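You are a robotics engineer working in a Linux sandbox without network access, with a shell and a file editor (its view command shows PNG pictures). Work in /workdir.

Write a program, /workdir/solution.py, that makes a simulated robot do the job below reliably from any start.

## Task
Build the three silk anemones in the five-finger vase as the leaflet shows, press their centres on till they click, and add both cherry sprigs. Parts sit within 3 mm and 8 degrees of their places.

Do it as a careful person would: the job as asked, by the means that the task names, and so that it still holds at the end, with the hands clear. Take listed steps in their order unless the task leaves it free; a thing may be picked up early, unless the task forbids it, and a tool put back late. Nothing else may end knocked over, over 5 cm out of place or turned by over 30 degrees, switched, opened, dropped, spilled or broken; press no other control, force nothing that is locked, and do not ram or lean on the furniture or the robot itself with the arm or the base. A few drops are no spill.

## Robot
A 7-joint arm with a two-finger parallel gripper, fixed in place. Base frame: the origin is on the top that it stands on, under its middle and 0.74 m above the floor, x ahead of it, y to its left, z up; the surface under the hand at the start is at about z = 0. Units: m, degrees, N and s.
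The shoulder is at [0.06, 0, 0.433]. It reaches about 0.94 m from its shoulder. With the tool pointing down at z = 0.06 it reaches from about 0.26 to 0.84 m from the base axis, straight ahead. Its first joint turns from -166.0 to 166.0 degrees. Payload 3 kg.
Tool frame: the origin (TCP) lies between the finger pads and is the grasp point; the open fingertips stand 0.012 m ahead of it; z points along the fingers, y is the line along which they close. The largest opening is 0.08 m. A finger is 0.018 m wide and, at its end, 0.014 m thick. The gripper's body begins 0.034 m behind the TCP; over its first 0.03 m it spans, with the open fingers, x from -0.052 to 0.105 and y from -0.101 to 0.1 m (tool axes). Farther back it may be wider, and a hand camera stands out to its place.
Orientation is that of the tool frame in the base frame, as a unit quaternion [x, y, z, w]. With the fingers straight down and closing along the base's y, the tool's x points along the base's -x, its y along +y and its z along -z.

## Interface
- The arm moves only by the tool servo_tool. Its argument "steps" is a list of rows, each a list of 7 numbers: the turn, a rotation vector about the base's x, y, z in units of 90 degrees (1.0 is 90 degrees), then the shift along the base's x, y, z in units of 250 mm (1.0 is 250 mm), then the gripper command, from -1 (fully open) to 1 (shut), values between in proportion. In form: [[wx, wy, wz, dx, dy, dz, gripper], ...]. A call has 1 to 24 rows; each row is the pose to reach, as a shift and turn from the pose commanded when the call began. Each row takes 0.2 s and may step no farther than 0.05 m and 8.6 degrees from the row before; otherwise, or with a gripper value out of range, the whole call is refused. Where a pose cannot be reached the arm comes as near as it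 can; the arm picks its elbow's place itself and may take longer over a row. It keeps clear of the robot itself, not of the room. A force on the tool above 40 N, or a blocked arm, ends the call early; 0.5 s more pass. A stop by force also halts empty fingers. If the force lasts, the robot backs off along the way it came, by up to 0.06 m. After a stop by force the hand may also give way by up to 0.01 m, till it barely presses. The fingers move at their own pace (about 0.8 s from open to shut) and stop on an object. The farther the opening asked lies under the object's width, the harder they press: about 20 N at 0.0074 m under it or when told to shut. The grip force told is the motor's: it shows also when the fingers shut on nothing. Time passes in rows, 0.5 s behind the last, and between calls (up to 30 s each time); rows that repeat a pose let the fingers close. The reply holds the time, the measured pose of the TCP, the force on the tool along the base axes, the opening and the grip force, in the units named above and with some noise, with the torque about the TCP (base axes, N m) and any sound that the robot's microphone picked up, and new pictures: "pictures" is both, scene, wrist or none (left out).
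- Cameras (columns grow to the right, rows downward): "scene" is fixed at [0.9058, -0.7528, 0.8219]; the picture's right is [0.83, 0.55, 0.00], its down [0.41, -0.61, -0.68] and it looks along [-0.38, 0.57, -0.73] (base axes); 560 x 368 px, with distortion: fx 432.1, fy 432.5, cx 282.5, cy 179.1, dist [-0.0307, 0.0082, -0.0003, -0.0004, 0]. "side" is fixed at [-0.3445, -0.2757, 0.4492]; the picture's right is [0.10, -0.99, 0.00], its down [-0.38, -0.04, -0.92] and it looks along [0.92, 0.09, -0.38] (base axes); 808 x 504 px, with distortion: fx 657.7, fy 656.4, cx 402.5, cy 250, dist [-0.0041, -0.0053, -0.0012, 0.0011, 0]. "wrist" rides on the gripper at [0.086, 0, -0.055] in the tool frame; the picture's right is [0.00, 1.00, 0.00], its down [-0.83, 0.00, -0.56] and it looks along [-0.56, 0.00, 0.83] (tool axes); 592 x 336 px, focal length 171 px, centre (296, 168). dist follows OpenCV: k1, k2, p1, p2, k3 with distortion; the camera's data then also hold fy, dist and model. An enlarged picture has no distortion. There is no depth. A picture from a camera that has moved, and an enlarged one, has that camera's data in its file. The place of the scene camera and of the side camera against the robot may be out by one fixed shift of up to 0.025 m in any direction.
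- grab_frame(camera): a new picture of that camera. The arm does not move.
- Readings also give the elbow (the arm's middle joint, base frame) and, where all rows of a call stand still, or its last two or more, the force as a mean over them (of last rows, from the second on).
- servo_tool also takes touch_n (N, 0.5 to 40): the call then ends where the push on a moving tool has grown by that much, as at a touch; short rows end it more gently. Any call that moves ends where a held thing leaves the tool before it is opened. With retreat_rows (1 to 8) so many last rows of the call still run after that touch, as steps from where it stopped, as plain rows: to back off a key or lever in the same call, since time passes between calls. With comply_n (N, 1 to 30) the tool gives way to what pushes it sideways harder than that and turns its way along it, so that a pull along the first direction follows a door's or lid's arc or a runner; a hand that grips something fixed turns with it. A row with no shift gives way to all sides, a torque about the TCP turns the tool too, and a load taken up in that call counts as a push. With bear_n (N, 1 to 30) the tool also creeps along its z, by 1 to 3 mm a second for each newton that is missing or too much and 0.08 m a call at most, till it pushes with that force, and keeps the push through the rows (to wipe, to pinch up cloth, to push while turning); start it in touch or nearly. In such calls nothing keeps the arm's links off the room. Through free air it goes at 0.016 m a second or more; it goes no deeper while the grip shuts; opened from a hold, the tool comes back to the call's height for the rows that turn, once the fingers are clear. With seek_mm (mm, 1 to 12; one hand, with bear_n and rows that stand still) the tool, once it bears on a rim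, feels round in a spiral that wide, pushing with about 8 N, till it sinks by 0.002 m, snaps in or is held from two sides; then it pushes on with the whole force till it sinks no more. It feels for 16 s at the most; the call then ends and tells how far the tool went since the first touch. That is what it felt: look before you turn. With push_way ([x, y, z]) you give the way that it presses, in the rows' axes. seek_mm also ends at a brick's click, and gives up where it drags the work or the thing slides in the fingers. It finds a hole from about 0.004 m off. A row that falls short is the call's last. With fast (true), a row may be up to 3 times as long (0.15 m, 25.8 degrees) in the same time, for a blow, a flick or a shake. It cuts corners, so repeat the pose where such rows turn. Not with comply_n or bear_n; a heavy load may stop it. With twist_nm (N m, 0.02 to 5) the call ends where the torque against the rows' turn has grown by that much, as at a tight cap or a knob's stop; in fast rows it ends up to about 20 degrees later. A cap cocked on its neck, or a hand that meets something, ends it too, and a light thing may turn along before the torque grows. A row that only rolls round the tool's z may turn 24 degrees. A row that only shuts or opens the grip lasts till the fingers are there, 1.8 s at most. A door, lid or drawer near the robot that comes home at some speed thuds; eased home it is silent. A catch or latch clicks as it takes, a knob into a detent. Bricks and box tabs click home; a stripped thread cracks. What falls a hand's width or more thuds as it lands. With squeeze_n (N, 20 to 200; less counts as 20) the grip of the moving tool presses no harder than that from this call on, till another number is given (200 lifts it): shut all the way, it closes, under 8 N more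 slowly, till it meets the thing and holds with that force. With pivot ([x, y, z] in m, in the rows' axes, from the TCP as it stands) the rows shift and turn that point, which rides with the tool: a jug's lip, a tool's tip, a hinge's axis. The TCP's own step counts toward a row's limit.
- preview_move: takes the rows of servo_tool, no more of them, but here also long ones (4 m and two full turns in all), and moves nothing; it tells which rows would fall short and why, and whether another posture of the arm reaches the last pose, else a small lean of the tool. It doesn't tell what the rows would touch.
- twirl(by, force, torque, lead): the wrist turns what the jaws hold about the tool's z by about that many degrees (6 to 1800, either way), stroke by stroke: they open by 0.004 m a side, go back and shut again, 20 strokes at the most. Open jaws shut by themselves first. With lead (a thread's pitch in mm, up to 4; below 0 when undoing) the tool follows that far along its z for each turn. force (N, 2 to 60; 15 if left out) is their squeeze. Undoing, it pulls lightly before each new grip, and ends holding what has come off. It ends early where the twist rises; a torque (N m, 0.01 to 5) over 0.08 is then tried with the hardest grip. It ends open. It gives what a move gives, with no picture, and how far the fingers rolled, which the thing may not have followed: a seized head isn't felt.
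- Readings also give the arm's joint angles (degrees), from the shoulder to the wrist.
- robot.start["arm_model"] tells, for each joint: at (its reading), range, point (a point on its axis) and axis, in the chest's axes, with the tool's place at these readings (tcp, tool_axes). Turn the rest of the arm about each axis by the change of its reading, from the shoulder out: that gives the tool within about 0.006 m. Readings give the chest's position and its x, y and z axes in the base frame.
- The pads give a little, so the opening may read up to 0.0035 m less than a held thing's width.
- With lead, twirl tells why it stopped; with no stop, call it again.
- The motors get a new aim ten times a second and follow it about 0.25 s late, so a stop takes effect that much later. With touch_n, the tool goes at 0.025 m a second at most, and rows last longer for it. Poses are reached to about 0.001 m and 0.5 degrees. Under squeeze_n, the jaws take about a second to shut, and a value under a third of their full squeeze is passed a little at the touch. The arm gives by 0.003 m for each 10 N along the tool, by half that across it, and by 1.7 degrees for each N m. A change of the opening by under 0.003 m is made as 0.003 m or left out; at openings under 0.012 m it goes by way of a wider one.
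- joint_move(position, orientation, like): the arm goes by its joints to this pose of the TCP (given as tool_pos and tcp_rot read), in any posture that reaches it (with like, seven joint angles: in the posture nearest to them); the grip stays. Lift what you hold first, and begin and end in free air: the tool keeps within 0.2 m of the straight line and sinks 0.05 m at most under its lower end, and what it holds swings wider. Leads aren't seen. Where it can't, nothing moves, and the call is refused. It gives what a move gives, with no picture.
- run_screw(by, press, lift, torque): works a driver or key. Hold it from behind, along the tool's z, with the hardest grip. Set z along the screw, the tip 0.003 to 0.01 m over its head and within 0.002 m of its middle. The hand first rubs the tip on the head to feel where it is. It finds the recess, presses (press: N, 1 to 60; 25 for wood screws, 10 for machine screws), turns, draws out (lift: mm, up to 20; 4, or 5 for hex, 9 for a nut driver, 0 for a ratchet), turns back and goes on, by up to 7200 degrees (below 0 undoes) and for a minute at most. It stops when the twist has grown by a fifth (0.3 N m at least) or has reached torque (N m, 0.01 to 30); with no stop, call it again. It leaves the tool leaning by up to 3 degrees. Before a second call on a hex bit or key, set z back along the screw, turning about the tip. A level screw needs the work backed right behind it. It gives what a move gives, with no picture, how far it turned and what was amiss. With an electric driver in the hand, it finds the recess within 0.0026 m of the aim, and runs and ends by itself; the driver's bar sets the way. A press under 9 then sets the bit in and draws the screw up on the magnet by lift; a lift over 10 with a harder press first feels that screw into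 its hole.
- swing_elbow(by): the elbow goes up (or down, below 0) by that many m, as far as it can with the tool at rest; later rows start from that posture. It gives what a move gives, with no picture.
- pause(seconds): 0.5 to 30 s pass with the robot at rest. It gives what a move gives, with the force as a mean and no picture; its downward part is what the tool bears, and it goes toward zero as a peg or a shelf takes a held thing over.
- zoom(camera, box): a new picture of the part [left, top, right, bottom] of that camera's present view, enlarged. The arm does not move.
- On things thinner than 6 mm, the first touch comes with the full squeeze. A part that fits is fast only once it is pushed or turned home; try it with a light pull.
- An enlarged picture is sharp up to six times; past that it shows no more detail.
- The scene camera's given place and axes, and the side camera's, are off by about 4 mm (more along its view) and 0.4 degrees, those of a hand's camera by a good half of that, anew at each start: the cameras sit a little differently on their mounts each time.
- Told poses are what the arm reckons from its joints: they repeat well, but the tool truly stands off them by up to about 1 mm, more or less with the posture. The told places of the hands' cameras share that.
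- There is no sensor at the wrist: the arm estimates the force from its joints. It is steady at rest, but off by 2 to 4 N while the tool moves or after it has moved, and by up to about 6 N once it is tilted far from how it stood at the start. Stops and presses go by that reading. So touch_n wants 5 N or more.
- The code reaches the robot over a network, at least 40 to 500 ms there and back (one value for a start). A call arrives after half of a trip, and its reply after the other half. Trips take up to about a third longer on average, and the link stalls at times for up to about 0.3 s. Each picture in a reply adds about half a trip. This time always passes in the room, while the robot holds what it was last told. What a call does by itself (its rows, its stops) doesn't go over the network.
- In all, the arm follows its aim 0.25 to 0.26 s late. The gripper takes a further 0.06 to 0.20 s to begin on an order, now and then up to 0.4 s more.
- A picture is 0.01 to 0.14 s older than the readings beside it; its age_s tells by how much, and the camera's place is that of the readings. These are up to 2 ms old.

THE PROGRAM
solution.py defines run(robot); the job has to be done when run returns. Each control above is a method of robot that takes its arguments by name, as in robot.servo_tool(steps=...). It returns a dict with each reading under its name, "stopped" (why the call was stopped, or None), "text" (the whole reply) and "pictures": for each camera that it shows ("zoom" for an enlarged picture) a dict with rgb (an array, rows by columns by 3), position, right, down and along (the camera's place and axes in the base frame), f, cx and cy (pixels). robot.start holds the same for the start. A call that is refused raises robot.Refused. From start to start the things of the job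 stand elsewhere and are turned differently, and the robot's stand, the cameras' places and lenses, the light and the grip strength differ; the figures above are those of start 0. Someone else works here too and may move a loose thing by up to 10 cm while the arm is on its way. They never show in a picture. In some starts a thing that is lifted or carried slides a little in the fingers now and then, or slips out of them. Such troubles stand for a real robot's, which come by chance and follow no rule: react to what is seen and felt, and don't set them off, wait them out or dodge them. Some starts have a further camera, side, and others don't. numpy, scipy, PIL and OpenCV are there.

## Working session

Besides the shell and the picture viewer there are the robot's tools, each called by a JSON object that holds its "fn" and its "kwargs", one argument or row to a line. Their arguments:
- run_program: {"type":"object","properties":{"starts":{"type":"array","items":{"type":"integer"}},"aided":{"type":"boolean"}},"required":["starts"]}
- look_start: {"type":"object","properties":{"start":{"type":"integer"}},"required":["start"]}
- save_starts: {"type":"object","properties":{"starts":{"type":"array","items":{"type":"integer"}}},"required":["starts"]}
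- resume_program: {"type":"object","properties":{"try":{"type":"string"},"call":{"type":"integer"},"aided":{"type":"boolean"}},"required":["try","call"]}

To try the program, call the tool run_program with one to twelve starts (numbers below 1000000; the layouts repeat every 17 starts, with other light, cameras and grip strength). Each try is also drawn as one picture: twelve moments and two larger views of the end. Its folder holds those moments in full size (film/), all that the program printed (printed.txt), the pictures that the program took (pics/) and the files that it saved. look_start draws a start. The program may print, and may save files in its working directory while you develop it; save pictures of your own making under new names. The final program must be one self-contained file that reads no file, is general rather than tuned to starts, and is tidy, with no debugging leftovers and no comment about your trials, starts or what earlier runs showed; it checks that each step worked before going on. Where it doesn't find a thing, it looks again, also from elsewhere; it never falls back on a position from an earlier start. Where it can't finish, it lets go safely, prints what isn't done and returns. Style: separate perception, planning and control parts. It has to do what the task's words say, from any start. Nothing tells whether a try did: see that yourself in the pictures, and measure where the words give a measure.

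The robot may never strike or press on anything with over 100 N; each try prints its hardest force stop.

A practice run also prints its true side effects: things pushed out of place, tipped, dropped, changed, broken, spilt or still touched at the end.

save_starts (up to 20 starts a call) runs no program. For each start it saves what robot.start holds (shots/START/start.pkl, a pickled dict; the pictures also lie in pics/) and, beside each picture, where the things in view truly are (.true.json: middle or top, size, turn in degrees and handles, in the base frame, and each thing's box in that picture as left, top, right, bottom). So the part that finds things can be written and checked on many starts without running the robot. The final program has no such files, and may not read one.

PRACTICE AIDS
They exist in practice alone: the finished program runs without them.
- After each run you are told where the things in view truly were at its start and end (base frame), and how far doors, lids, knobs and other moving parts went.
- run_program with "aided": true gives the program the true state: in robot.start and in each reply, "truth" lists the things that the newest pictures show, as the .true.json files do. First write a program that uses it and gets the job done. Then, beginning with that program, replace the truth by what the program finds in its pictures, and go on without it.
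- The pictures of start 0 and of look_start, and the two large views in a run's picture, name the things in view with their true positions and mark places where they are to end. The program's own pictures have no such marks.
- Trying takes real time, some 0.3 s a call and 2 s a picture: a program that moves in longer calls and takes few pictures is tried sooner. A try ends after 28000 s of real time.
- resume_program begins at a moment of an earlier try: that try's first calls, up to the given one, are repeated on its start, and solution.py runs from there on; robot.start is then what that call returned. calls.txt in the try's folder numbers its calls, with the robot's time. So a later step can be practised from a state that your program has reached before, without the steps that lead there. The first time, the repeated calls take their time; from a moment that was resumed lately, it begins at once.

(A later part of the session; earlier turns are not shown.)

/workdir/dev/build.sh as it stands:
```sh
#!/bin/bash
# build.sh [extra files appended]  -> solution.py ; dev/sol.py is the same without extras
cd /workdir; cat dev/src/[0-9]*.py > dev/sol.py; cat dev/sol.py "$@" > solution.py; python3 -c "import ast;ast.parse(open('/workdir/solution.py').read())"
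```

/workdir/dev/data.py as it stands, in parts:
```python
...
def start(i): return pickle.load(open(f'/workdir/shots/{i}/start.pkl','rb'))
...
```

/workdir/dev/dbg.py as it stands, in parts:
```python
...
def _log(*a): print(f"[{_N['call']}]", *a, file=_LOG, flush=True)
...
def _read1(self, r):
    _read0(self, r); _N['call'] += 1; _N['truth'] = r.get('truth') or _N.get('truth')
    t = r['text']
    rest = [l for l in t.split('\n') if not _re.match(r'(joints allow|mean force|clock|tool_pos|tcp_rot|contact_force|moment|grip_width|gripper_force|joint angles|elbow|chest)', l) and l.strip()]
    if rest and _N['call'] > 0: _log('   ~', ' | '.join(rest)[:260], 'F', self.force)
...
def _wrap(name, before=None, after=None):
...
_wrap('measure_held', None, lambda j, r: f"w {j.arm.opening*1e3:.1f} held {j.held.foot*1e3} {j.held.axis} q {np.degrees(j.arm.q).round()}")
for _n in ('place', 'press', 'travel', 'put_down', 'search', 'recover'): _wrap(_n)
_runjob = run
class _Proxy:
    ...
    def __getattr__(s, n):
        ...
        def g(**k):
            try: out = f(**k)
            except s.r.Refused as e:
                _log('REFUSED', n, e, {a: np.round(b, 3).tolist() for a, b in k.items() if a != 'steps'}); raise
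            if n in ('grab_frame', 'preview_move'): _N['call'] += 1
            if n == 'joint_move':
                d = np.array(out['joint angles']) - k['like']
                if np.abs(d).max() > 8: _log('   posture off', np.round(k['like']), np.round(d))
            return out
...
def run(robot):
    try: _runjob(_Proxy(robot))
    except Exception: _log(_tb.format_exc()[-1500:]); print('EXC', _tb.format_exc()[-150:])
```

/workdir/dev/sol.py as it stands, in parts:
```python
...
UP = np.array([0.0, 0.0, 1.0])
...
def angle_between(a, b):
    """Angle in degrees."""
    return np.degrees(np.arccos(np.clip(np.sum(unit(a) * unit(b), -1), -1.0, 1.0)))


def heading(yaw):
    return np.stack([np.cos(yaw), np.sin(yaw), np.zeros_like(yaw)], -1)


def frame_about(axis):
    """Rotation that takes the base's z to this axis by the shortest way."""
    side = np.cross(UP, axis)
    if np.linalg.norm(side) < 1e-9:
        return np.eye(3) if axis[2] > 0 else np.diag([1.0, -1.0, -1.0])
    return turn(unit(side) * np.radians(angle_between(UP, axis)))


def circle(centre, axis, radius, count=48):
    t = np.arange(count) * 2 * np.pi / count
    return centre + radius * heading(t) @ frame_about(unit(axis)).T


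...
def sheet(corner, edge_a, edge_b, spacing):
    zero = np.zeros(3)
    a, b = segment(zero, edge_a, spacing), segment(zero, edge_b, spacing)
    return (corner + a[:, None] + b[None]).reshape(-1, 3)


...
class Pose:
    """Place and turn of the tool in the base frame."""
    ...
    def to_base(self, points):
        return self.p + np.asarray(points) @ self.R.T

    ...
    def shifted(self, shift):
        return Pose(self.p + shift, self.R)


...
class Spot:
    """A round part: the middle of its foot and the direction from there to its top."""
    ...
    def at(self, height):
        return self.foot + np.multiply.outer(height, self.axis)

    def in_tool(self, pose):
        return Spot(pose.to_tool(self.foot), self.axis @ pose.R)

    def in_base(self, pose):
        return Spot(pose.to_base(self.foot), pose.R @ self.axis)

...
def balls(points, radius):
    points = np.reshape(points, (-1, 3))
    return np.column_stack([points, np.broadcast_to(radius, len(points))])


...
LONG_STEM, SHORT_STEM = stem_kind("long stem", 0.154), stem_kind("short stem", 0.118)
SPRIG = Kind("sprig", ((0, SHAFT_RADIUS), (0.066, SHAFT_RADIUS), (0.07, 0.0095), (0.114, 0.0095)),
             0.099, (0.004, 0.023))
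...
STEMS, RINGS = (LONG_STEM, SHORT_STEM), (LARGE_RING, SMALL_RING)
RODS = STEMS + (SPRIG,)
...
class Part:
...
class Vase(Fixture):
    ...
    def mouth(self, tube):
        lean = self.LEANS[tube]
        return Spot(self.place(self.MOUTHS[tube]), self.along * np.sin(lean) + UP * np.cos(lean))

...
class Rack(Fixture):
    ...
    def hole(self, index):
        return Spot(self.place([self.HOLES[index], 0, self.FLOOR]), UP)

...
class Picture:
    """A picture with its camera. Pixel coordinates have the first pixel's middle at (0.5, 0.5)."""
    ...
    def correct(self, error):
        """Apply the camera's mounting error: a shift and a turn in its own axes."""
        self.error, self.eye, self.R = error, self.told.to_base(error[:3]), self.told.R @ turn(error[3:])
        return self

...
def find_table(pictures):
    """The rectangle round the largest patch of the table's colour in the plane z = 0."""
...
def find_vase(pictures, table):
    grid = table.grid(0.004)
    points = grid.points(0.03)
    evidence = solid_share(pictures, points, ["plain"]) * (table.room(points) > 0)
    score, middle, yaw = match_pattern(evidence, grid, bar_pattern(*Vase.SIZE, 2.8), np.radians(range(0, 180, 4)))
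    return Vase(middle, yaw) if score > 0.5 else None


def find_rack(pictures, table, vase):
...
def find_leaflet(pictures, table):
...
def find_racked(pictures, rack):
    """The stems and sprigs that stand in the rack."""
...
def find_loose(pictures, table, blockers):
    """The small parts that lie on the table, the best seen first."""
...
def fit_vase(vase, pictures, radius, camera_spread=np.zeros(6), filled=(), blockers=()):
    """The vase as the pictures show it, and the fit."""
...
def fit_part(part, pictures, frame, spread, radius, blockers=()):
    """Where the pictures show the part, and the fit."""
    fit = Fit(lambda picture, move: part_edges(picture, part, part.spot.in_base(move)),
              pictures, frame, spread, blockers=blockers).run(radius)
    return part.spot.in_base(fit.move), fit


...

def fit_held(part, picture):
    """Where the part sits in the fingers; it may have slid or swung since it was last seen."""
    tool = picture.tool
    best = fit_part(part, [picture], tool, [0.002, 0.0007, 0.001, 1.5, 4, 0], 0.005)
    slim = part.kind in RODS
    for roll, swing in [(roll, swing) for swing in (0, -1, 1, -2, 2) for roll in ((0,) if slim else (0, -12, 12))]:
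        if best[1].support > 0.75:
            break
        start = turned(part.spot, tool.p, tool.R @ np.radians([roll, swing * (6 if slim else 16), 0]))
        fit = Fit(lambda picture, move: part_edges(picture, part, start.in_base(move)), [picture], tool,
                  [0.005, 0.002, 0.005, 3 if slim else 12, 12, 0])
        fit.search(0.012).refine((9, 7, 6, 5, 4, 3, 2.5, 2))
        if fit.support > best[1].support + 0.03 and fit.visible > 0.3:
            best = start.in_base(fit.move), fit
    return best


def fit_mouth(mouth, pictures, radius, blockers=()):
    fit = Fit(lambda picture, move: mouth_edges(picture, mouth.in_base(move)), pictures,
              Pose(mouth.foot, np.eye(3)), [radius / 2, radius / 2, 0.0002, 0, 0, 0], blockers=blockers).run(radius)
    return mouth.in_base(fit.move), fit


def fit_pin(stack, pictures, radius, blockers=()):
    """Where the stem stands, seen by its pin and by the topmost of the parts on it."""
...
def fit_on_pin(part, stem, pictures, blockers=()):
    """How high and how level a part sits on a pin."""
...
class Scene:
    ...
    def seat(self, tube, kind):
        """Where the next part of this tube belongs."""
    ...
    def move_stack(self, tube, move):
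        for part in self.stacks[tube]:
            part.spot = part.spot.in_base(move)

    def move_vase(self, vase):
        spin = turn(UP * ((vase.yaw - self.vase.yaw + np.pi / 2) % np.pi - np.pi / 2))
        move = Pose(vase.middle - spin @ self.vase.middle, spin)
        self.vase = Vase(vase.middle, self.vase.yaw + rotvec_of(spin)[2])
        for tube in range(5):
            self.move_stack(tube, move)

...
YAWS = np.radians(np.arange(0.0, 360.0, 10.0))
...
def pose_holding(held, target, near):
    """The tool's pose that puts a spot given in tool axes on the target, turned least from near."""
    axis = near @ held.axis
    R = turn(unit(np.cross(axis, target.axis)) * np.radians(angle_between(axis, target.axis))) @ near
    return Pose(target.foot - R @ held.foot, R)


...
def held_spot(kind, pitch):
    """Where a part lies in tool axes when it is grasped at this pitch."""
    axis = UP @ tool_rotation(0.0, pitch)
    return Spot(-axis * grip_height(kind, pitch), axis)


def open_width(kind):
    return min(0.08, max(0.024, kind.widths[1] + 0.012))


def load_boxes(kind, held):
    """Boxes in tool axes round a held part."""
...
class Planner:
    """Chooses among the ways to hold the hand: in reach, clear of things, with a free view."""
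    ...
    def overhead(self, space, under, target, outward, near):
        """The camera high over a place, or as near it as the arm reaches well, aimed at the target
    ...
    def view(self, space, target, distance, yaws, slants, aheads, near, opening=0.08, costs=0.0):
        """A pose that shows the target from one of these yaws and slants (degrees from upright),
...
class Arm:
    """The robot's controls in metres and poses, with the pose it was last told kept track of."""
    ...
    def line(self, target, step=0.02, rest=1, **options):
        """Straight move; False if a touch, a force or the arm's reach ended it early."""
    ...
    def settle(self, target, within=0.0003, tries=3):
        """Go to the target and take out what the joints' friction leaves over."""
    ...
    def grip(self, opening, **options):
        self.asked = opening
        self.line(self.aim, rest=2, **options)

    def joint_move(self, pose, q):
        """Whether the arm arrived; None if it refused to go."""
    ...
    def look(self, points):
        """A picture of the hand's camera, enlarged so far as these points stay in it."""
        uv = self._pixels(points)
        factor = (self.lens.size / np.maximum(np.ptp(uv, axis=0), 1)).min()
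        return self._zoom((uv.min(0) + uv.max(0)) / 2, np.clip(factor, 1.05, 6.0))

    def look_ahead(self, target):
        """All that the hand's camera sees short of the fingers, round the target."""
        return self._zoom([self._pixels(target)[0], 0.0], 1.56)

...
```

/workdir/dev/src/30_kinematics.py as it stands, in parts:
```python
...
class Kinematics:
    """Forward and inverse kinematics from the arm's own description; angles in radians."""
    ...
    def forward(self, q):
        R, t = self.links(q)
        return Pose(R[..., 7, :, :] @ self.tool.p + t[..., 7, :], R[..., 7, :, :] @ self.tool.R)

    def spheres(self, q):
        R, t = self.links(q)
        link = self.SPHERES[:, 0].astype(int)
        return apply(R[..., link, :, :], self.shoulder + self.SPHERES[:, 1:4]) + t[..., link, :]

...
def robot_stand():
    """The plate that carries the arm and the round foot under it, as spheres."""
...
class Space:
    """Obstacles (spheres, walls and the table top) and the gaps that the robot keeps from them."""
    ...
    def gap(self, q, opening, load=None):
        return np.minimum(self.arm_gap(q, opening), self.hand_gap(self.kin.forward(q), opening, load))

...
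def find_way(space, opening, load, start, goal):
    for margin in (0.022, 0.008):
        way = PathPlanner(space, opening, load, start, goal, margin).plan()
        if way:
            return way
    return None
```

```bash
cd /workdir; cat > dev/src/50_task.py <<'E'


# ======================================================================================
# The job
# ======================================================================================

class Trouble(Exception):
    """A step didn't work out."""


class Missing(Trouble):
    """A part isn't where it was thought to be; it may lie near this place."""

    def __init__(self, part, near):
        super().__init__(f"the {part} isn't where it was")
        self.part, self.near = part, near


class VaseMoved(Trouble):
    """The vase doesn't show where it was."""


FLOWERS = {0: "red", 4: "blue", 2: "white"}    # tube and colour; the tall middle one is dressed last
STEPS = ([(2, LONG_STEM, None), (0, SHORT_STEM, None), (4, SHORT_STEM, None)]
         + [(tube, kind, colour if kind in RINGS else None)
            for kind in (CALYX, LARGE_RING, SMALL_RING, CENTRE) for tube, colour in FLOWERS.items()]
         + [(1, SPRIG, None), (3, SPRIG, None)])
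PITCHES = (0, -10, 10, -20, 20, -30, -40, -50)
SURE = 0.42                                    # the share of a shape's edges that a picture has to bear out


class Job:
    def __init__(self, robot):
        self.arm, self.kin = Arm(robot), Kinematics(robot.start)
        self.planner = Planner(self.kin, self.arm.mount)
        self.scene = Scene(find_table([Picture(data) for data in robot.start["pictures"].values()]))
        self.part = self.held = None     # what the fingers hold, and its spot in tool axes

    # ---- moving ----

    def space(self, without=()):
        return Space(self.kin, self.scene.spheres(without), self.scene.walls())

    def check_hold(self):
        if self.part is not None and self.arm.opening < self.part.kind.widths[0]:
            part, self.part, self.held = self.part, None, None
            raise Missing(part, self.arm.pose.p * [1, 1, 0])

    def travel(self, plan, space=None):
        arm = self.arm
        load = None if self.part is None else load_boxes(self.part.kind, self.held)
        way = find_way(space or self.space(), arm.opening, load, arm.q, plan.q)
        if way is None:
            raise Trouble("no free way for the arm")
        for q in way:
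            self.hop(q)

    def hop(self, q, splits=3):
        """One straight move of the joints; in halves where the arm won't take it whole."""
        arm, pose = self.arm, self.kin.forward(q)
        arrived = arm.joint_move(pose, q)
        if arrived is None and splits:
            self.hop((arm.q + q) / 2, splits - 1)
            return self.hop(q, splits - 1)
        if arrived is None:
            arrived = arm.line(pose)
        self.check_hold()
        if not arrived:
            raise Trouble("the arm was stopped on its way")

    # ---- looking round ----

    def overview(self):
        """Pictures of the whole table from high above."""
        table, arm, pictures = self.scene.table, self.arm, []
        if self.scene.leaflet is None:
            walls = [(table.place(0.0, side * table.half[1]), -side * table.across) for side in (1, -1)]
            walls = [wall for wall in walls if Space(self.kin, robot_stand(), [wall]).gap(arm.q[None], 0.08)[0] > 0]
            lid = sheet(table.place(*-table.half) + UP * 0.2, table.along * 2 * table.half[0],
                        table.across * 2 * table.half[1], 0.08)
            lid = lid[np.linalg.norm((lid - self.kin.shoulder)[:, :2], axis=1) > 0.2]
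            space = Space(self.kin, np.vstack([robot_stand(), balls(lid, 0.06)]), walls)
        else:
            space = self.space()
        outward = np.sign(table.along @ (table.middle - self.kin.shoulder))
        for place in np.array([(0, 1), (1, 1), (1, -1), (0, -1), (-1, -1), (-1, 1)]) * outward:
            target = table.place(*(place * table.half * [0.6, 0.5]))
            plan = self.planner.overhead(space, table.place(*(place * table.half * [0.5, 0.3])), target,
                                         table.along * outward, arm.q)
            if plan:
                self.travel(plan, space)
                pictures.append(arm.look_ahead(target))
        return pictures

    def look_round(self):
        scene = self.scene
        pictures = self.overview()
        scene.table = find_table(pictures)
        scene.leaflet, scene.vase = find_leaflet(pictures, scene.table), find_vase(pictures, scene.table)
        scene.rack = rack = find_rack(pictures, scene.table, scene.vase)
        scene.loose = [Part(LONG_STEM, "green", rack.hole(index)) for index in range(5)]
        self.calibrate()
        for picture in pictures:
            picture.correct(self.arm.camera_error)
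        scene.leaflet = find_leaflet(pictures, scene.table)
        scene.rack = find_rack(pictures, scene.table, scene.vase)
        loose = find_loose(pictures, scene.table, scene.spheres())
        scene.loose = self.look_at_rack() + loose

    def look_again(self):
        scene = self.scene
        pictures = self.overview()
        vase = find_vase(pictures, scene.table)
        if vase is not None and np.linalg.norm(vase.middle - scene.vase.middle) > 0.008:
            scene.move_vase(vase)
        scene.loose = [part for part in scene.loose if part.sunk]
        scene.loose += find_loose(pictures, scene.table, scene.spheres())

    def search(self, near):
        """Look at the table round a place from two sides, and note what lies there."""
        arm, scene, pictures, yaws = self.arm, self.scene, [], YAWS[::3]
        for _ in range(2):
            plan = self.planner.view(self.space(), near, 0.33, yaws, [10, 20, 30], [40, 30], arm.q)
            if plan:
                self.travel(plan)
                pictures.append(arm.look_ahead(near))
                yaws = yaws[heading(yaws) @ plan.ready.R[:, 0] > -0.1]
        fixed = scene.spheres([part for part in scene.loose if not part.sunk])
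        for part in find_loose(pictures, scene.table, fixed):
            if all(np.linalg.norm(part.spot.foot - other.spot.foot) > 0.02 for other in scene.loose):
                scene.loose.append(part)

    def calibrate(self):
        """Find the vase's exact place, and how the hand's camera sits, from several sides."""
        arm, vase, space, pictures = self.arm, self.scene.vase, self.space(), []
        target = vase.mouth(2).foot
        for side in range(4):
            spread = np.radians([0, -15, 15, -30, 30])
            plan = self.planner.view(space, target, 0.15, vase.yaw + np.pi / 4 + side * np.pi / 2 + spread,
                                     [35, 25, 15], [35, 25], arm.q, costs=np.abs(spread))
            if plan:
                self.travel(plan, space)
                pictures.append(arm.look(vase.spheres()[-70:, :3]))
        vase, fit = fit_vase(vase, pictures, 0.012, np.array([0.003] * 3 + [0.3] * 3))
        arm.camera_error = fit.camera_error
        self.scene.vase = vase

    def look_at_rack(self):
        rack, arm, space = self.scene.rack, self.arm, self.space()
        spread = np.radians([0, -20, 20, -40, 40])
        yaws = np.concatenate([rack.yaw + side * np.pi / 2 + spread for side in (1, -1)])
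        plan = self.planner.view(space, rack.place([0, 0, 0.08]), 0.27, yaws, [40, 30], [30, 20, 40], arm.q,
                                 costs=np.tile(np.abs(spread), 2))
        self.travel(plan, space)
        picture = arm.look(rack.place([(s, 0, z) for s in (-0.11, 0.11) for z in (0.0, 0.17)]))
        return find_racked([picture], rack)

    # ---- picking up ----

    def look_at(self, kind, spot, margin, low=0.0):
        return self.arm.look(np.vstack([circle(spot.at(height), spot.axis, kind.radius + margin, 8)
                                        for height in (low - margin / 2, kind.height + margin / 2)]))

    def measure(self, part, radius):
        """Look at a part that stands on the table or in the rack."""
        picture = self.look_at(part.kind, part.spot, radius, part.sunk)
        lean = 1.5 if part.sunk else 0.0
        spot, fit = fit_part(part, [picture], Pose(part.spot.at(part.sunk), np.eye(3)),
                             [radius / 2, radius / 2, 0.0002, lean, lean, 0], radius, self.scene.spheres([part]))
        if fit.support < SURE:
            raise Missing(part, part.spot.foot * [1, 1, 0])
        part.spot = spot

    def pick(self, part, plan):
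        arm, kind = self.arm, part.kind
        arm.grip(open_width(kind))
        self.travel(plan)
        self.measure(part, 0.012)
        held = held_spot(kind, plan.pitch)
        back = plan.ready.p - plan.work.p
        grasp = pose_holding(held, part.spot, plan.work.R)
        arm.line(grasp.shifted(back * 0.6), rest=0)
        try:
            if not arm.line(grasp, touch_n=8):
                raise Missing(part, part.spot.foot * [1, 1, 0])
            self.measure(part, 0.004)
            arm.settle(pose_holding(held, part.spot, plan.work.R))
            arm.grip(0.0)
            if not kind.widths[0] < arm.opening < kind.widths[1]:
                arm.grip(open_width(kind))
                raise Missing(part, part.spot.foot * [1, 1, 0])
            self.part, self.held = part, part.spot.in_tool(arm.pose)
            self.scene.loose.remove(part)
        finally:
            arm.line(arm.aim.shifted(back), step=0.01)
        self.check_hold()

    # ---- putting in place ----

    def entry(self, tube):
        stack = self.scene.stacks[tube]
        if not stack:
            return self.scene.vase.mouth(tube)
        return Spot(stack[0].spot.at(stack[0].kind.height), stack[0].spot.axis)

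    def depths(self, tube, kind):
        """How far under the entry the part's foot waits, may be let go, and sits home."""
        entry = self.entry(tube)
        home = (entry.foot - self.scene.seat(tube, kind).foot) @ entry.axis
        return (-0.018, 0.012, home) if kind in RODS else (-0.025, 0.0038 if kind is CENTRE else 0.006, home)

    def plan_placing(self, tube, kind, held, avoid=None):
        return self.planner.placing(self.space(self.scene.stacks[tube][:1]), kind, held, self.entry(tube),
                                    self.depths(tube, kind), self.arm.q, avoid)

    def measure_held(self):
        """Look at the held part; how far it has moved in the fingers."""
        part, pose, before = self.part, self.arm.pose, self.held
        part.spot, part.sunk = self.held.in_base(pose), 0.0
        part.spot, fit = fit_held(part, self.look_at(part.kind, part.spot, 0.008))
        if fit.support < SURE:
            raise Trouble(f"the {part} doesn't sit well in the fingers")
        self.held = part.spot.in_tool(pose)
        return np.linalg.norm(self.held.foot - before.foot) + 0.03 * np.linalg.norm(self.held.axis - before.axis)

    def measure_entry(self, tube):
        scene, stack, entry = self.scene, self.scene.stacks[tube], self.entry(tube)
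        blockers = scene.spheres(stack + [scene.vase])
        if self.part is not None:
            blockers = np.vstack([blockers, self.part.spheres()])
        if stack:
            picture = self.arm.look(np.vstack([circle(entry.at(z), entry.axis, 0.018, 8) for z in (0.004, -0.035)]))
            spot, fit = fit_pin(stack, [picture], 0.005, blockers)
        else:
            picture = self.arm.look(circle(entry.foot, entry.axis, 0.025, 8))
            spot, fit = fit_mouth(entry, [picture], 0.005, blockers)
        if fit.support < 0.3:
            raise VaseMoved("the vase isn't where it was")
        if not stack:
            return spot
        scene.move_stack(tube, fit.move)
        return self.entry(tube)

    def bring(self, tube, avoid):
        """Carry the held part over its place; the depth that it may go to from there."""
        for _ in range(4):
            plan = self.plan_placing(tube, self.part.kind, self.held, avoid)
            if plan is None:
                raise Trouble(f"no way to put the {self.part} in place")
            entry = self.entry(tube)
            depth = (entry.foot - plan.work.to_base(self.held.foot)) @ entry.axis
            self.travel(plan)
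            if self.measure_held() < 0.004:
                return depth
        raise Trouble(f"the {self.part} keeps sliding in the fingers")

    def insert(self, tube, depth):
        """Lower the held part into the tube or onto the pin; whether it went far enough."""
        arm, part, entry = self.arm, self.part, self.measure_entry(tube)
        wait, least, _ = self.depths(tube, part.kind)
        level = pose_holding(self.held, entry, arm.pose.R)
        arm.settle(level.shifted(entry.axis * 0.003))
        self.check_hold()
        level = arm.aim.shifted(-entry.axis * 0.003)
        for _ in range(2):
            arm.line(level.shifted(-entry.axis * depth), step=0.004, touch_n=8)
            reached = (entry.foot - arm.pose.to_base(self.held.foot)) @ entry.axis
            if not least < reached < depth - 0.003:
                break
        self.check_hold()
        _log("DEPTH", part, tube, round(reached * 1000, 1), round(depth * 1000, 1))
        part.spot = self.held.in_base(arm.pose)
        spot, fit = fit_held(part, self.look_at(part.kind, part.spot, 0.008))
        _log("INHAND", (spot.foot - part.spot.foot) * 1000, angle_between(spot.axis, part.spot.axis).round(1), round(fit.support, 2))
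        if reached > least - 0.0015:
            return True
        arm.line(level.shifted(-entry.axis * wait))
        self.check_hold()
        return False

    def place(self, tube):
        arm, part, scene, avoid = self.arm, self.part, self.scene, None
        for _ in range(4):
            if self.insert(tube, self.bring(tube, avoid)):
                break
            avoid = arm.pose.R
        else:
            raise Trouble(f"the {part} doesn't go on")
        axis, stack = self.entry(tube).axis, scene.stacks[tube]
        arm.grip(open_width(part.kind))
        self.part = self.held = None
        part.spot, part.sunk = scene.seat(tube, part.kind), 0.0 if stack else Vase.DEPTH + 0.001
        stack.append(part)
        arm.line(arm.aim.shifted(axis * 0.045), step=0.015)
        picture = self.look_at(part.kind, part.spot, 0.01, part.sunk)
        if part.kind in RODS:
            spot, fit = fit_part(part, [picture], Pose(part.spot.at(part.sunk), frame_about(axis)),
                                 [0.0005, 0.0005, 0.005, 1, 1, 0], 0.008, scene.spheres(stack + [scene.vase]))
        else:
            spot, fit = fit_on_pin(part, stack[0], [picture])
        _log("SEAT", part, round((spot.foot - part.spot.foot) @ axis * 1000, 2), angle_between(spot.axis, axis).round(1), round(fit.support, 2))
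        if part.kind is CENTRE:
            self.press(tube)

    def press(self, tube):
        arm, centre = self.arm, self.scene.stacks[tube][-1]
        arm.grip(0.0)
        tips = Spot(np.array([0, 0, 0.012]), -UP)
        top = pose_holding(tips, Spot(centre.spot.at(CENTRE.height), centre.spot.axis), arm.pose.R)
        arm.settle(top.shifted(centre.spot.axis * 0.008))
        arm.heard = ""
        for force in (12, 16, 20, 25):
            arm.line(top.shifted(-centre.spot.axis * 0.012), step=0.003, touch_n=force)
            _log("PRESS", force, ((arm.pose.p - top.p) @ centre.spot.axis * 1000).round(2))
            if "snap" in arm.heard or "click" in arm.heard:
                break
        arm.line(top.shifted(centre.spot.axis * 0.04))
        spot, fit = fit_on_pin(centre, self.scene.stacks[tube][0], [self.look_at(CENTRE, centre.spot, 0.01)])
        _log("SEAT pressed", round((spot.foot - centre.spot.foot) @ centre.spot.axis * 1000, 2))

    def choose(self, tube, kind, parts):
        """The part and grasp that serve best for both taking and placing."""
        best = (np.inf, None, None)
        for pitch in PITCHES:
            cost = abs(pitch) * (0.1 if kind in STEMS else 0.05)
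            placing = cost < best[0] and self.plan_placing(tube, kind, held_spot(kind, pitch))
            for part in parts if placing and cost + placing.cost < best[0] else ():
                plan = self.planner.grasp(self.space([part]), part, pitch, self.arm.q)
                if plan and cost + placing.cost + plan.cost < best[0]:
                    best = (cost + placing.cost + plan.cost, part, plan)
        return best[1:]

    def take(self, tube, kind, colour):
        def parts():
            return [part for part in self.scene.loose if part.kind is kind and colour in (None, part.colour)]
        if not parts():
            self.look_again()
        part, plan = self.choose(tube, kind, parts())
        if plan is None:
            raise Trouble(f"no way to take the {kind.name}" if parts() else f"no {kind.name} is to be seen")
        self.pick(part, plan)

    def do_step(self, tube, kind, colour):
        for _ in range(4):
            try:
                if self.part is None:
                    self.take(tube, kind, colour)
                return self.place(tube)
            except Missing as missing:
                if missing.part in self.scene.loose:
                    self.scene.loose.remove(missing.part)
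                self.search(missing.near)
            except VaseMoved:
                self.look_again()
            except Trouble:
                if self.part is not None:
                    raise
        _log("GAVE UP", tube, kind.name)
        return False

    def run(self):
        self.look_round()
        failed = set()
        for step in STEPS:
            if step[0] not in failed and self.do_step(*step) is False:
                failed.add(step[0])
        self.arm.line(self.arm.aim.shifted(UP * 0.03))
        _log("END", failed)


def run(robot):
    Job(robot).run()
E
python3 - <<'E'
s=open('/workdir/dev/dbg.py').read()
s=s.replace("_wrap('place'","_wrap('place'")
s=s.replace("for _n in ('place', 'press', 'travel', 'put_down', 'search', 'recover'): _wrap(_n)","""for _n in ('place', 'press', 'travel', 'take', 'check_hold', 'bring', 'insert'): _wrap(_n)
_loose = lambda j, r: '; '.join(f"{p} {(p.spot.foot[:2]*1e3).round()}" + ('' if p.spot.axis[2] > 0.9 else f" ax {p.spot.axis.round(1)}") for p in j.scene.loose)
_wrap('search', lambda j, near, *a: near, _loose); _wrap('look_again', None, _loose)""")
s=s.replace("""    rest = [l for""","""    t = _re.sub('the force on the tool changed by as much.*', 'TOUCH', t)
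    rest = [l for""")
s=s.replace("""_log('REFUSED', n, e, {a: np.round(b, 3).tolist() for a, b in k.items() if a != 'steps'})""","""_log('REFUSED', n, str(e)[:60], np.round(k.get('like', 0)))""")
s=s.replace("if np.abs(d).max() > 8:","if np.abs(d[[1, 3, 5]]).max() > 8 or np.abs(d).max() > 30:")
s=s.replace("""print('EXC', _tb.format_exc()[-150:])""","""print('EXC', _tb.format_exc()[-60:])""")
open('/workdir/dev/dbg.py','w').write(s)
E
dev/build.sh dev/dbg.py
cat > dev/rep.py <<'E'
"""rep.py run... : short report of events in the runs' logs"""
import sys,glob,re
for r in sys.argv[1:]:
  for d in sorted(glob.glob(f'/workdir/runs/{int(r):03d}_*')):
    L=open(d+'/log.txt').read().split('\n'); step=''; out=[]; low=[]
    for l in L:
        m=re.match(r'\[(\d+)\] (.*)',l)
        if not m: continue
        n,t=m.groups(); t=t.strip()
        if t.startswith('do_step'): step=t[8:].split(' cpu')[0].replace(' None',''); continue
        bad=t.startswith(('!!','GAVE','END','Traceback','posture off')) or ('heard' in t and 'snap' not in t) or (t.startswith('~') and 'TOUCH' not in t and 'snap' not in t)
        if t.startswith('SEAT'):
            v=[float(x) for x in re.findall(r'-?\d+\.\d+',t)]
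            bad=abs(v[0])>(2.6 if 'centre' in t else 1.2) or (len(v)>1 and (v[1]>4 or v[2]<0.45))
        if t.startswith('DEPTH'):
            v=[float(x) for x in re.findall(r'-?\d+\.\d+',t)]; bad=v[1]-v[0]>2
        if t.startswith('PRESS'): bad=not t.startswith('PRESS 12')
        if t.startswith('INHAND'):
            v=[float(x) for x in re.findall(r'-?\d+\.\d*',t)]; bad=max(map(abs,v[:3]))>3 or v[3]>6
        m=re.match(r'fit (\S+) (\[.*?\]) sup (\S+)',t)
        if m and float(m[3])<0.55 and 'fit_held' not in m[1]: low.append(f"{m[1].replace('fit_','').replace('measure','m')}{m[2]}{m[3]}")
        if bad: out.append(f"  [{n}] {step}: {t[:130]}")
    print(d.split('/')[-1], '' if 'Traceback' not in '\n'.join(L) else L[-3][:120]); print('\n'.join(out))
    if low: print('  low:',' '.join(low))
E
```

```text
(no output)
```

{"fn": "run_program", "kwargs": {
  "starts": [3,4,5,6],
  "aided": true
}}

```text
start 3: the program ran to its end; ended at 422 s after 293 calls; force stops 0; side effects: fl red inner is still touched; picture: runs/015_start3/film.png
truly, at the start (base frame, m): five-finger vase middle [0.451, -0.011, 0.04], turned 95.0 degrees; short flower stem middle [0.177, -0.204, 0.065], turned 20.0 degrees; calyx middle [0.298, -0.323, 0.005], turned -109.0 degrees; large petal ring middle [0.776, -0.167, 0.009], turned -113.0 degrees; small petal ring middle [0.55, -0.08, 0.008], turned 34.0 degrees; long flower stem middle [0.301, -0.159, 0.083], turned 20.0 degrees; calyx middle [0.349, -0.073, 0.005], turned 171.0 degrees; large petal ring middle [0.551, -0.211, 0.009], turned -157.0 degrees; small petal ring middle [0.424, -0.167, 0.008], turned 7.0 degrees; short flower stem middle [0.218, -0.189, 0.065], turned 20.0 degrees;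 calyx middle [0.207, -0.267, 0.005], turned -12.0 degrees; large petal ring middle [0.387, -0.312, 0.009], turned -149.0 degrees; small petal ring middle [0.637, -0.308, 0.008], turned -49.0 degrees; cherry blossom sprig middle [0.342, -0.144, 0.063], turned 20.0 degrees; cherry blossom sprig middle [0.259, -0.174, 0.063], turned 20.0 degrees; flower centre middle [0.326, 0.001, 0.01], turned -124.0 degrees
truly, at the end (base frame, m): five-finger vase middle [0.451, -0.011, 0.04], turned 95.0 degrees; short flower stem middle [0.46, -0.103, 0.106], turned -70.0 degrees; calyx middle [0.461, -0.114, 0.142], turned -109.0 degrees; large petal ring middle [0.461, -0.117, 0.156], turned -134.0 degrees; small petal ring middle [0.462, -0.128, 0.194], turned 15.0 degrees; long flower stem middle [0.451, -0.011, 0.126], turned 71.0 degrees; calyx middle [0.451, -0.01, 0.182], turned 161.0 degrees; large petal ring middle [0.45, -0.011, 0.196], turned -118.0 degrees; small petal ring middle [0.424, -0.167, 0.008], turned 7.0 degrees; short flower stem middle [0.442, 0.082, 0.106], turned -119.0 degrees; calyx middle [0.441, 0.093, 0.142], turned 127.0 degrees; large petal ring middle [0.441, 0.096, 0.155], turned -40.0 degrees; small petal ring middle [0.637, -0.308, 0.008], turned -49.0 degrees; cherry blossom sprig middle [0.342, -0.143, 0.063], turned 20.0 degrees; cherry blossom sprig middle [0.259, -0.174, 0.063], turned 20.0 degrees; flower centre middle [0.326, 0.001, 0.01], turned -124.0 degrees
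EXC Trouble: the red small ring doesn't sit well in the fingers

start 4: the program ran to its end; ended at 560 s after 441 calls; force stops 0; side effects: none; picture: runs/015_start4/film.png
truly, at the start (base frame, m): five-finger vase middle [0.524, 0.069, 0.04], turned -89.0 degrees; short flower stem middle [0.234, 0.014, 0.065], turned 0.0 degrees; calyx middle [0.334, 0.136, 0.005], turned -132.0 degrees; large petal ring middle [0.53, -0.134, 0.009], turned 62.0 degrees; small petal ring middle [0.797, 0.07, 0.008], turned -19.0 degrees; long flower stem middle [0.366, 0.014, 0.083], turned 0.0 degrees; calyx middle [0.401, -0.047, 0.005], turned 44.0 degrees; large petal ring middle [0.741, -0.072, 0.009], turned -73.0 degrees; small petal ring middle [0.635, -0.186, 0.008], turned -16.0 degrees; short flower stem middle [0.278, 0.014, 0.065], turned 0.0 degrees; calyx middle [0.242, -0.127, 0.005], turned 87.0 degrees; large petal ring middle [0.884, -0.168, 0.009], turned -155.0 degrees; small petal ring middle [0.866, 0.02, 0.008], turned -88.0 degrees; cherry blossom sprig middle [0.41, 0.014, 0.063], turned 0.0 degrees; cherry blossom sprig middle [0.322, 0.014, 0.063], turned 0.0 degrees; flower centre middle [0.391, -0.098, 0.01], turned 17.0 degrees
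truly, at the end (base frame, m): five-finger vase middle [0.524, 0.069, 0.04], turned -89.0 degrees; short flower stem middle [0.522, 0.162, 0.106], turned 152.0 degrees; calyx middle [0.526, -0.035, 0.142], turned 158.0 degrees; large petal ring middle [0.525, -0.039, 0.155], turned 31.0 degrees; small petal ring middle [0.525, -0.04, 0.158], turned -49.0 degrees; long flower stem middle [0.524, 0.069, 0.126], turned -54.0 degrees; calyx middle [0.524, 0.07, 0.182], turned 13.0 degrees; large petal ring middle [0.524, 0.069, 0.196], turned -63.0 degrees; small petal ring middle [0.523, 0.07, 0.199], turned -16.0 degrees; short flower stem middle [0.525, -0.023, 0.106], turned 60.0 degrees; calyx middle [0.521, 0.174, 0.142], turned 108.0 degrees; large petal ring middle [0.522, 0.178, 0.155], turned 58.0 degrees; small petal ring middle [0.866, 0.02, 0.008], turned -88.0 degrees; cherry blossom sprig middle [0.524, 0.024, 0.106], turned -101.0 degrees; cherry blossom sprig middle [0.322, 0.014, 0.063], turned 0.0 degrees; flower centre middle [0.525, -0.041, 0.165], turned -23.0 degrees

start 5: the program ran to its end; ended at 340 s after 248 calls; force stops 0; side effects: none; picture: runs/015_start5/film.png
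truly, at the start (base frame, m): five-finger vase middle [0.572, 0.391, 0.04], turned -49.0 degrees; short flower stem middle [0.181, 0.083, 0.065], turned 30.0 degrees; calyx middle [0.318, 0.044, 0.005], turned 102.0 degrees; large petal ring middle [0.689, 0.421, 0.009], turned -98.0 degrees; small petal ring middle [0.686, 0.248, 0.008], turned -158.0 degrees; long flower stem middle [0.296, 0.148, 0.083], turned 30.0 degrees; calyx middle [0.44, 0.047, 0.005], turned -94.0 degrees; large petal ring middle [0.579, 0.541, 0.009], turned -59.0 degrees; small petal ring middle [0.338, 0.278, 0.008], turned 43.0 degrees; short flower stem middle [0.22, 0.104, 0.065], turned 30.0 degrees; calyx middle [0.299, 0.334, 0.005], turned -136.0 degrees; large petal ring middle [0.61, 0.2, 0.009], turned 40.0 degrees; small petal ring middle [0.782, 0.344, 0.008], turned 53.0 degrees; cherry blossom sprig middle [0.334, 0.169, 0.063], turned 30.0 degrees; cherry blossom sprig middle [0.258, 0.126, 0.063], turned 30.0 degrees; flower centre middle [0.327, -0.09, 0.01], turned -104.0 degrees
truly, at the end (base frame, m): five-finger vase middle [0.572, 0.391, 0.04], turned -49.0 degrees; short flower stem middle [0.181, 0.083, 0.065], turned 30.0 degrees; calyx middle [0.318, 0.044, 0.005], turned 102.0 degrees; large petal ring middle [0.689, 0.421, 0.009], turned -98.0 degrees; small petal ring middle [0.686, 0.248, 0.008], turned -158.0 degrees; long flower stem middle [0.572, 0.391, 0.126], turned 10.0 degrees; calyx middle [0.44, 0.047, 0.005], turned -94.0 degrees; large petal ring middle [0.572, 0.39, 0.196], turned -108.0 degrees; small petal ring middle [0.572, 0.39, 0.199], turned 14.0 degrees; short flower stem middle [0.22, 0.104, 0.065], turned 30.0 degrees; calyx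 middle [0.573, 0.39, 0.182], turned -172.0 degrees; large petal ring middle [0.61, 0.2, 0.009], turned 40.0 degrees; small petal ring middle [0.782, 0.344, 0.008], turned 53.0 degrees; cherry blossom sprig middle [0.602, 0.356, 0.106], turned -25.0 degrees; cherry blossom sprig middle [0.258, 0.126, 0.063], turned 30.0 degrees; flower centre middle [0.572, 0.391, 0.206], turned -15.0 degrees

start 6: the program ran to its end; ended at 449 s after 350 calls; force stops 0; side effects: fl centre3 is still touched; picture: runs/015_start6/film.png
truly, at the start (base frame, m): five-finger vase middle [0.36, -0.308, 0.04], turned -93.0 degrees; short flower stem middle [-0.067, -0.206, 0.065], turned 7.0 degrees; calyx middle [0.306, -0.057, 0.005], turned -26.0 degrees; large petal ring middle [0.62, -0.384, 0.009], turned 157.0 degrees; small petal ring middle [0.702, -0.188, 0.008], turned 69.0 degrees; long flower stem middle [0.064, -0.189, 0.083], turned 7.0 degrees; calyx middle [-0.16, -0.267, 0.005], turned -148.0 degrees; large petal ring middle [0.557, -0.27, 0.009], turned -47.0 degrees; small petal ring middle [0.202, -0.333, 0.008], turned -43.0 degrees; short flower stem middle [-0.023, -0.2, 0.065], turned 7.0 degrees; calyx middle [0.129, -0.357, 0.005], turned 97.0 degrees; large petal ring middle [0.196, -0.216, 0.009], turned -28.0 degrees; small petal ring middle [0.759, -0.309, 0.008], turned -6.0 degrees; cherry blossom sprig middle [0.108, -0.183, 0.063], turned 7.0 degrees; cherry blossom sprig middle [0.021, -0.194, 0.063], turned 7.0 degrees; flower centre middle [0.186, -0.085, 0.01], turned 162.0 degrees
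truly, at the end (base frame, m): five-finger vase middle [0.36, -0.308, 0.04], turned -93.0 degrees; short flower stem middle [0.354, -0.4, 0.106], turned -52.0 degrees; calyx middle [0.36, -0.309, 0.182], turned -36.0 degrees; large petal ring middle [0.353, -0.415, 0.156], turned 117.0 degrees; small petal ring middle [0.354, -0.416, 0.158], turned 17.0 degrees; long flower stem middle [0.36, -0.308, 0.126], turned 86.0 degrees; calyx middle [0.366, -0.204, 0.142], turned -31.0 degrees; large petal ring middle [0.36, -0.309, 0.196], turned -97.0 degrees; small petal ring middle [0.36, -0.308, 0.199], turned -71.0 degrees; short flower stem middle [0.365, -0.216, 0.106], turned 56.0 degrees; calyx middle [0.353, -0.411, 0.142], turned 97.0 degrees; large petal ring middle [0.366, -0.2, 0.155], turned -48.0 degrees; small petal ring middle [0.366, -0.2, 0.158], turned 33.0 degrees; cherry blossom sprig middle [0.108, -0.183, 0.063], turned 7.0 degrees; cherry blossom sprig middle [0.02, -0.194, 0.063], turned 7.0 degrees; flower centre middle [0.186, -0.085, 0.01], turned 162.0 degrees
EXC ace")
<run_path>.Trouble: no way to put the centre in place
```

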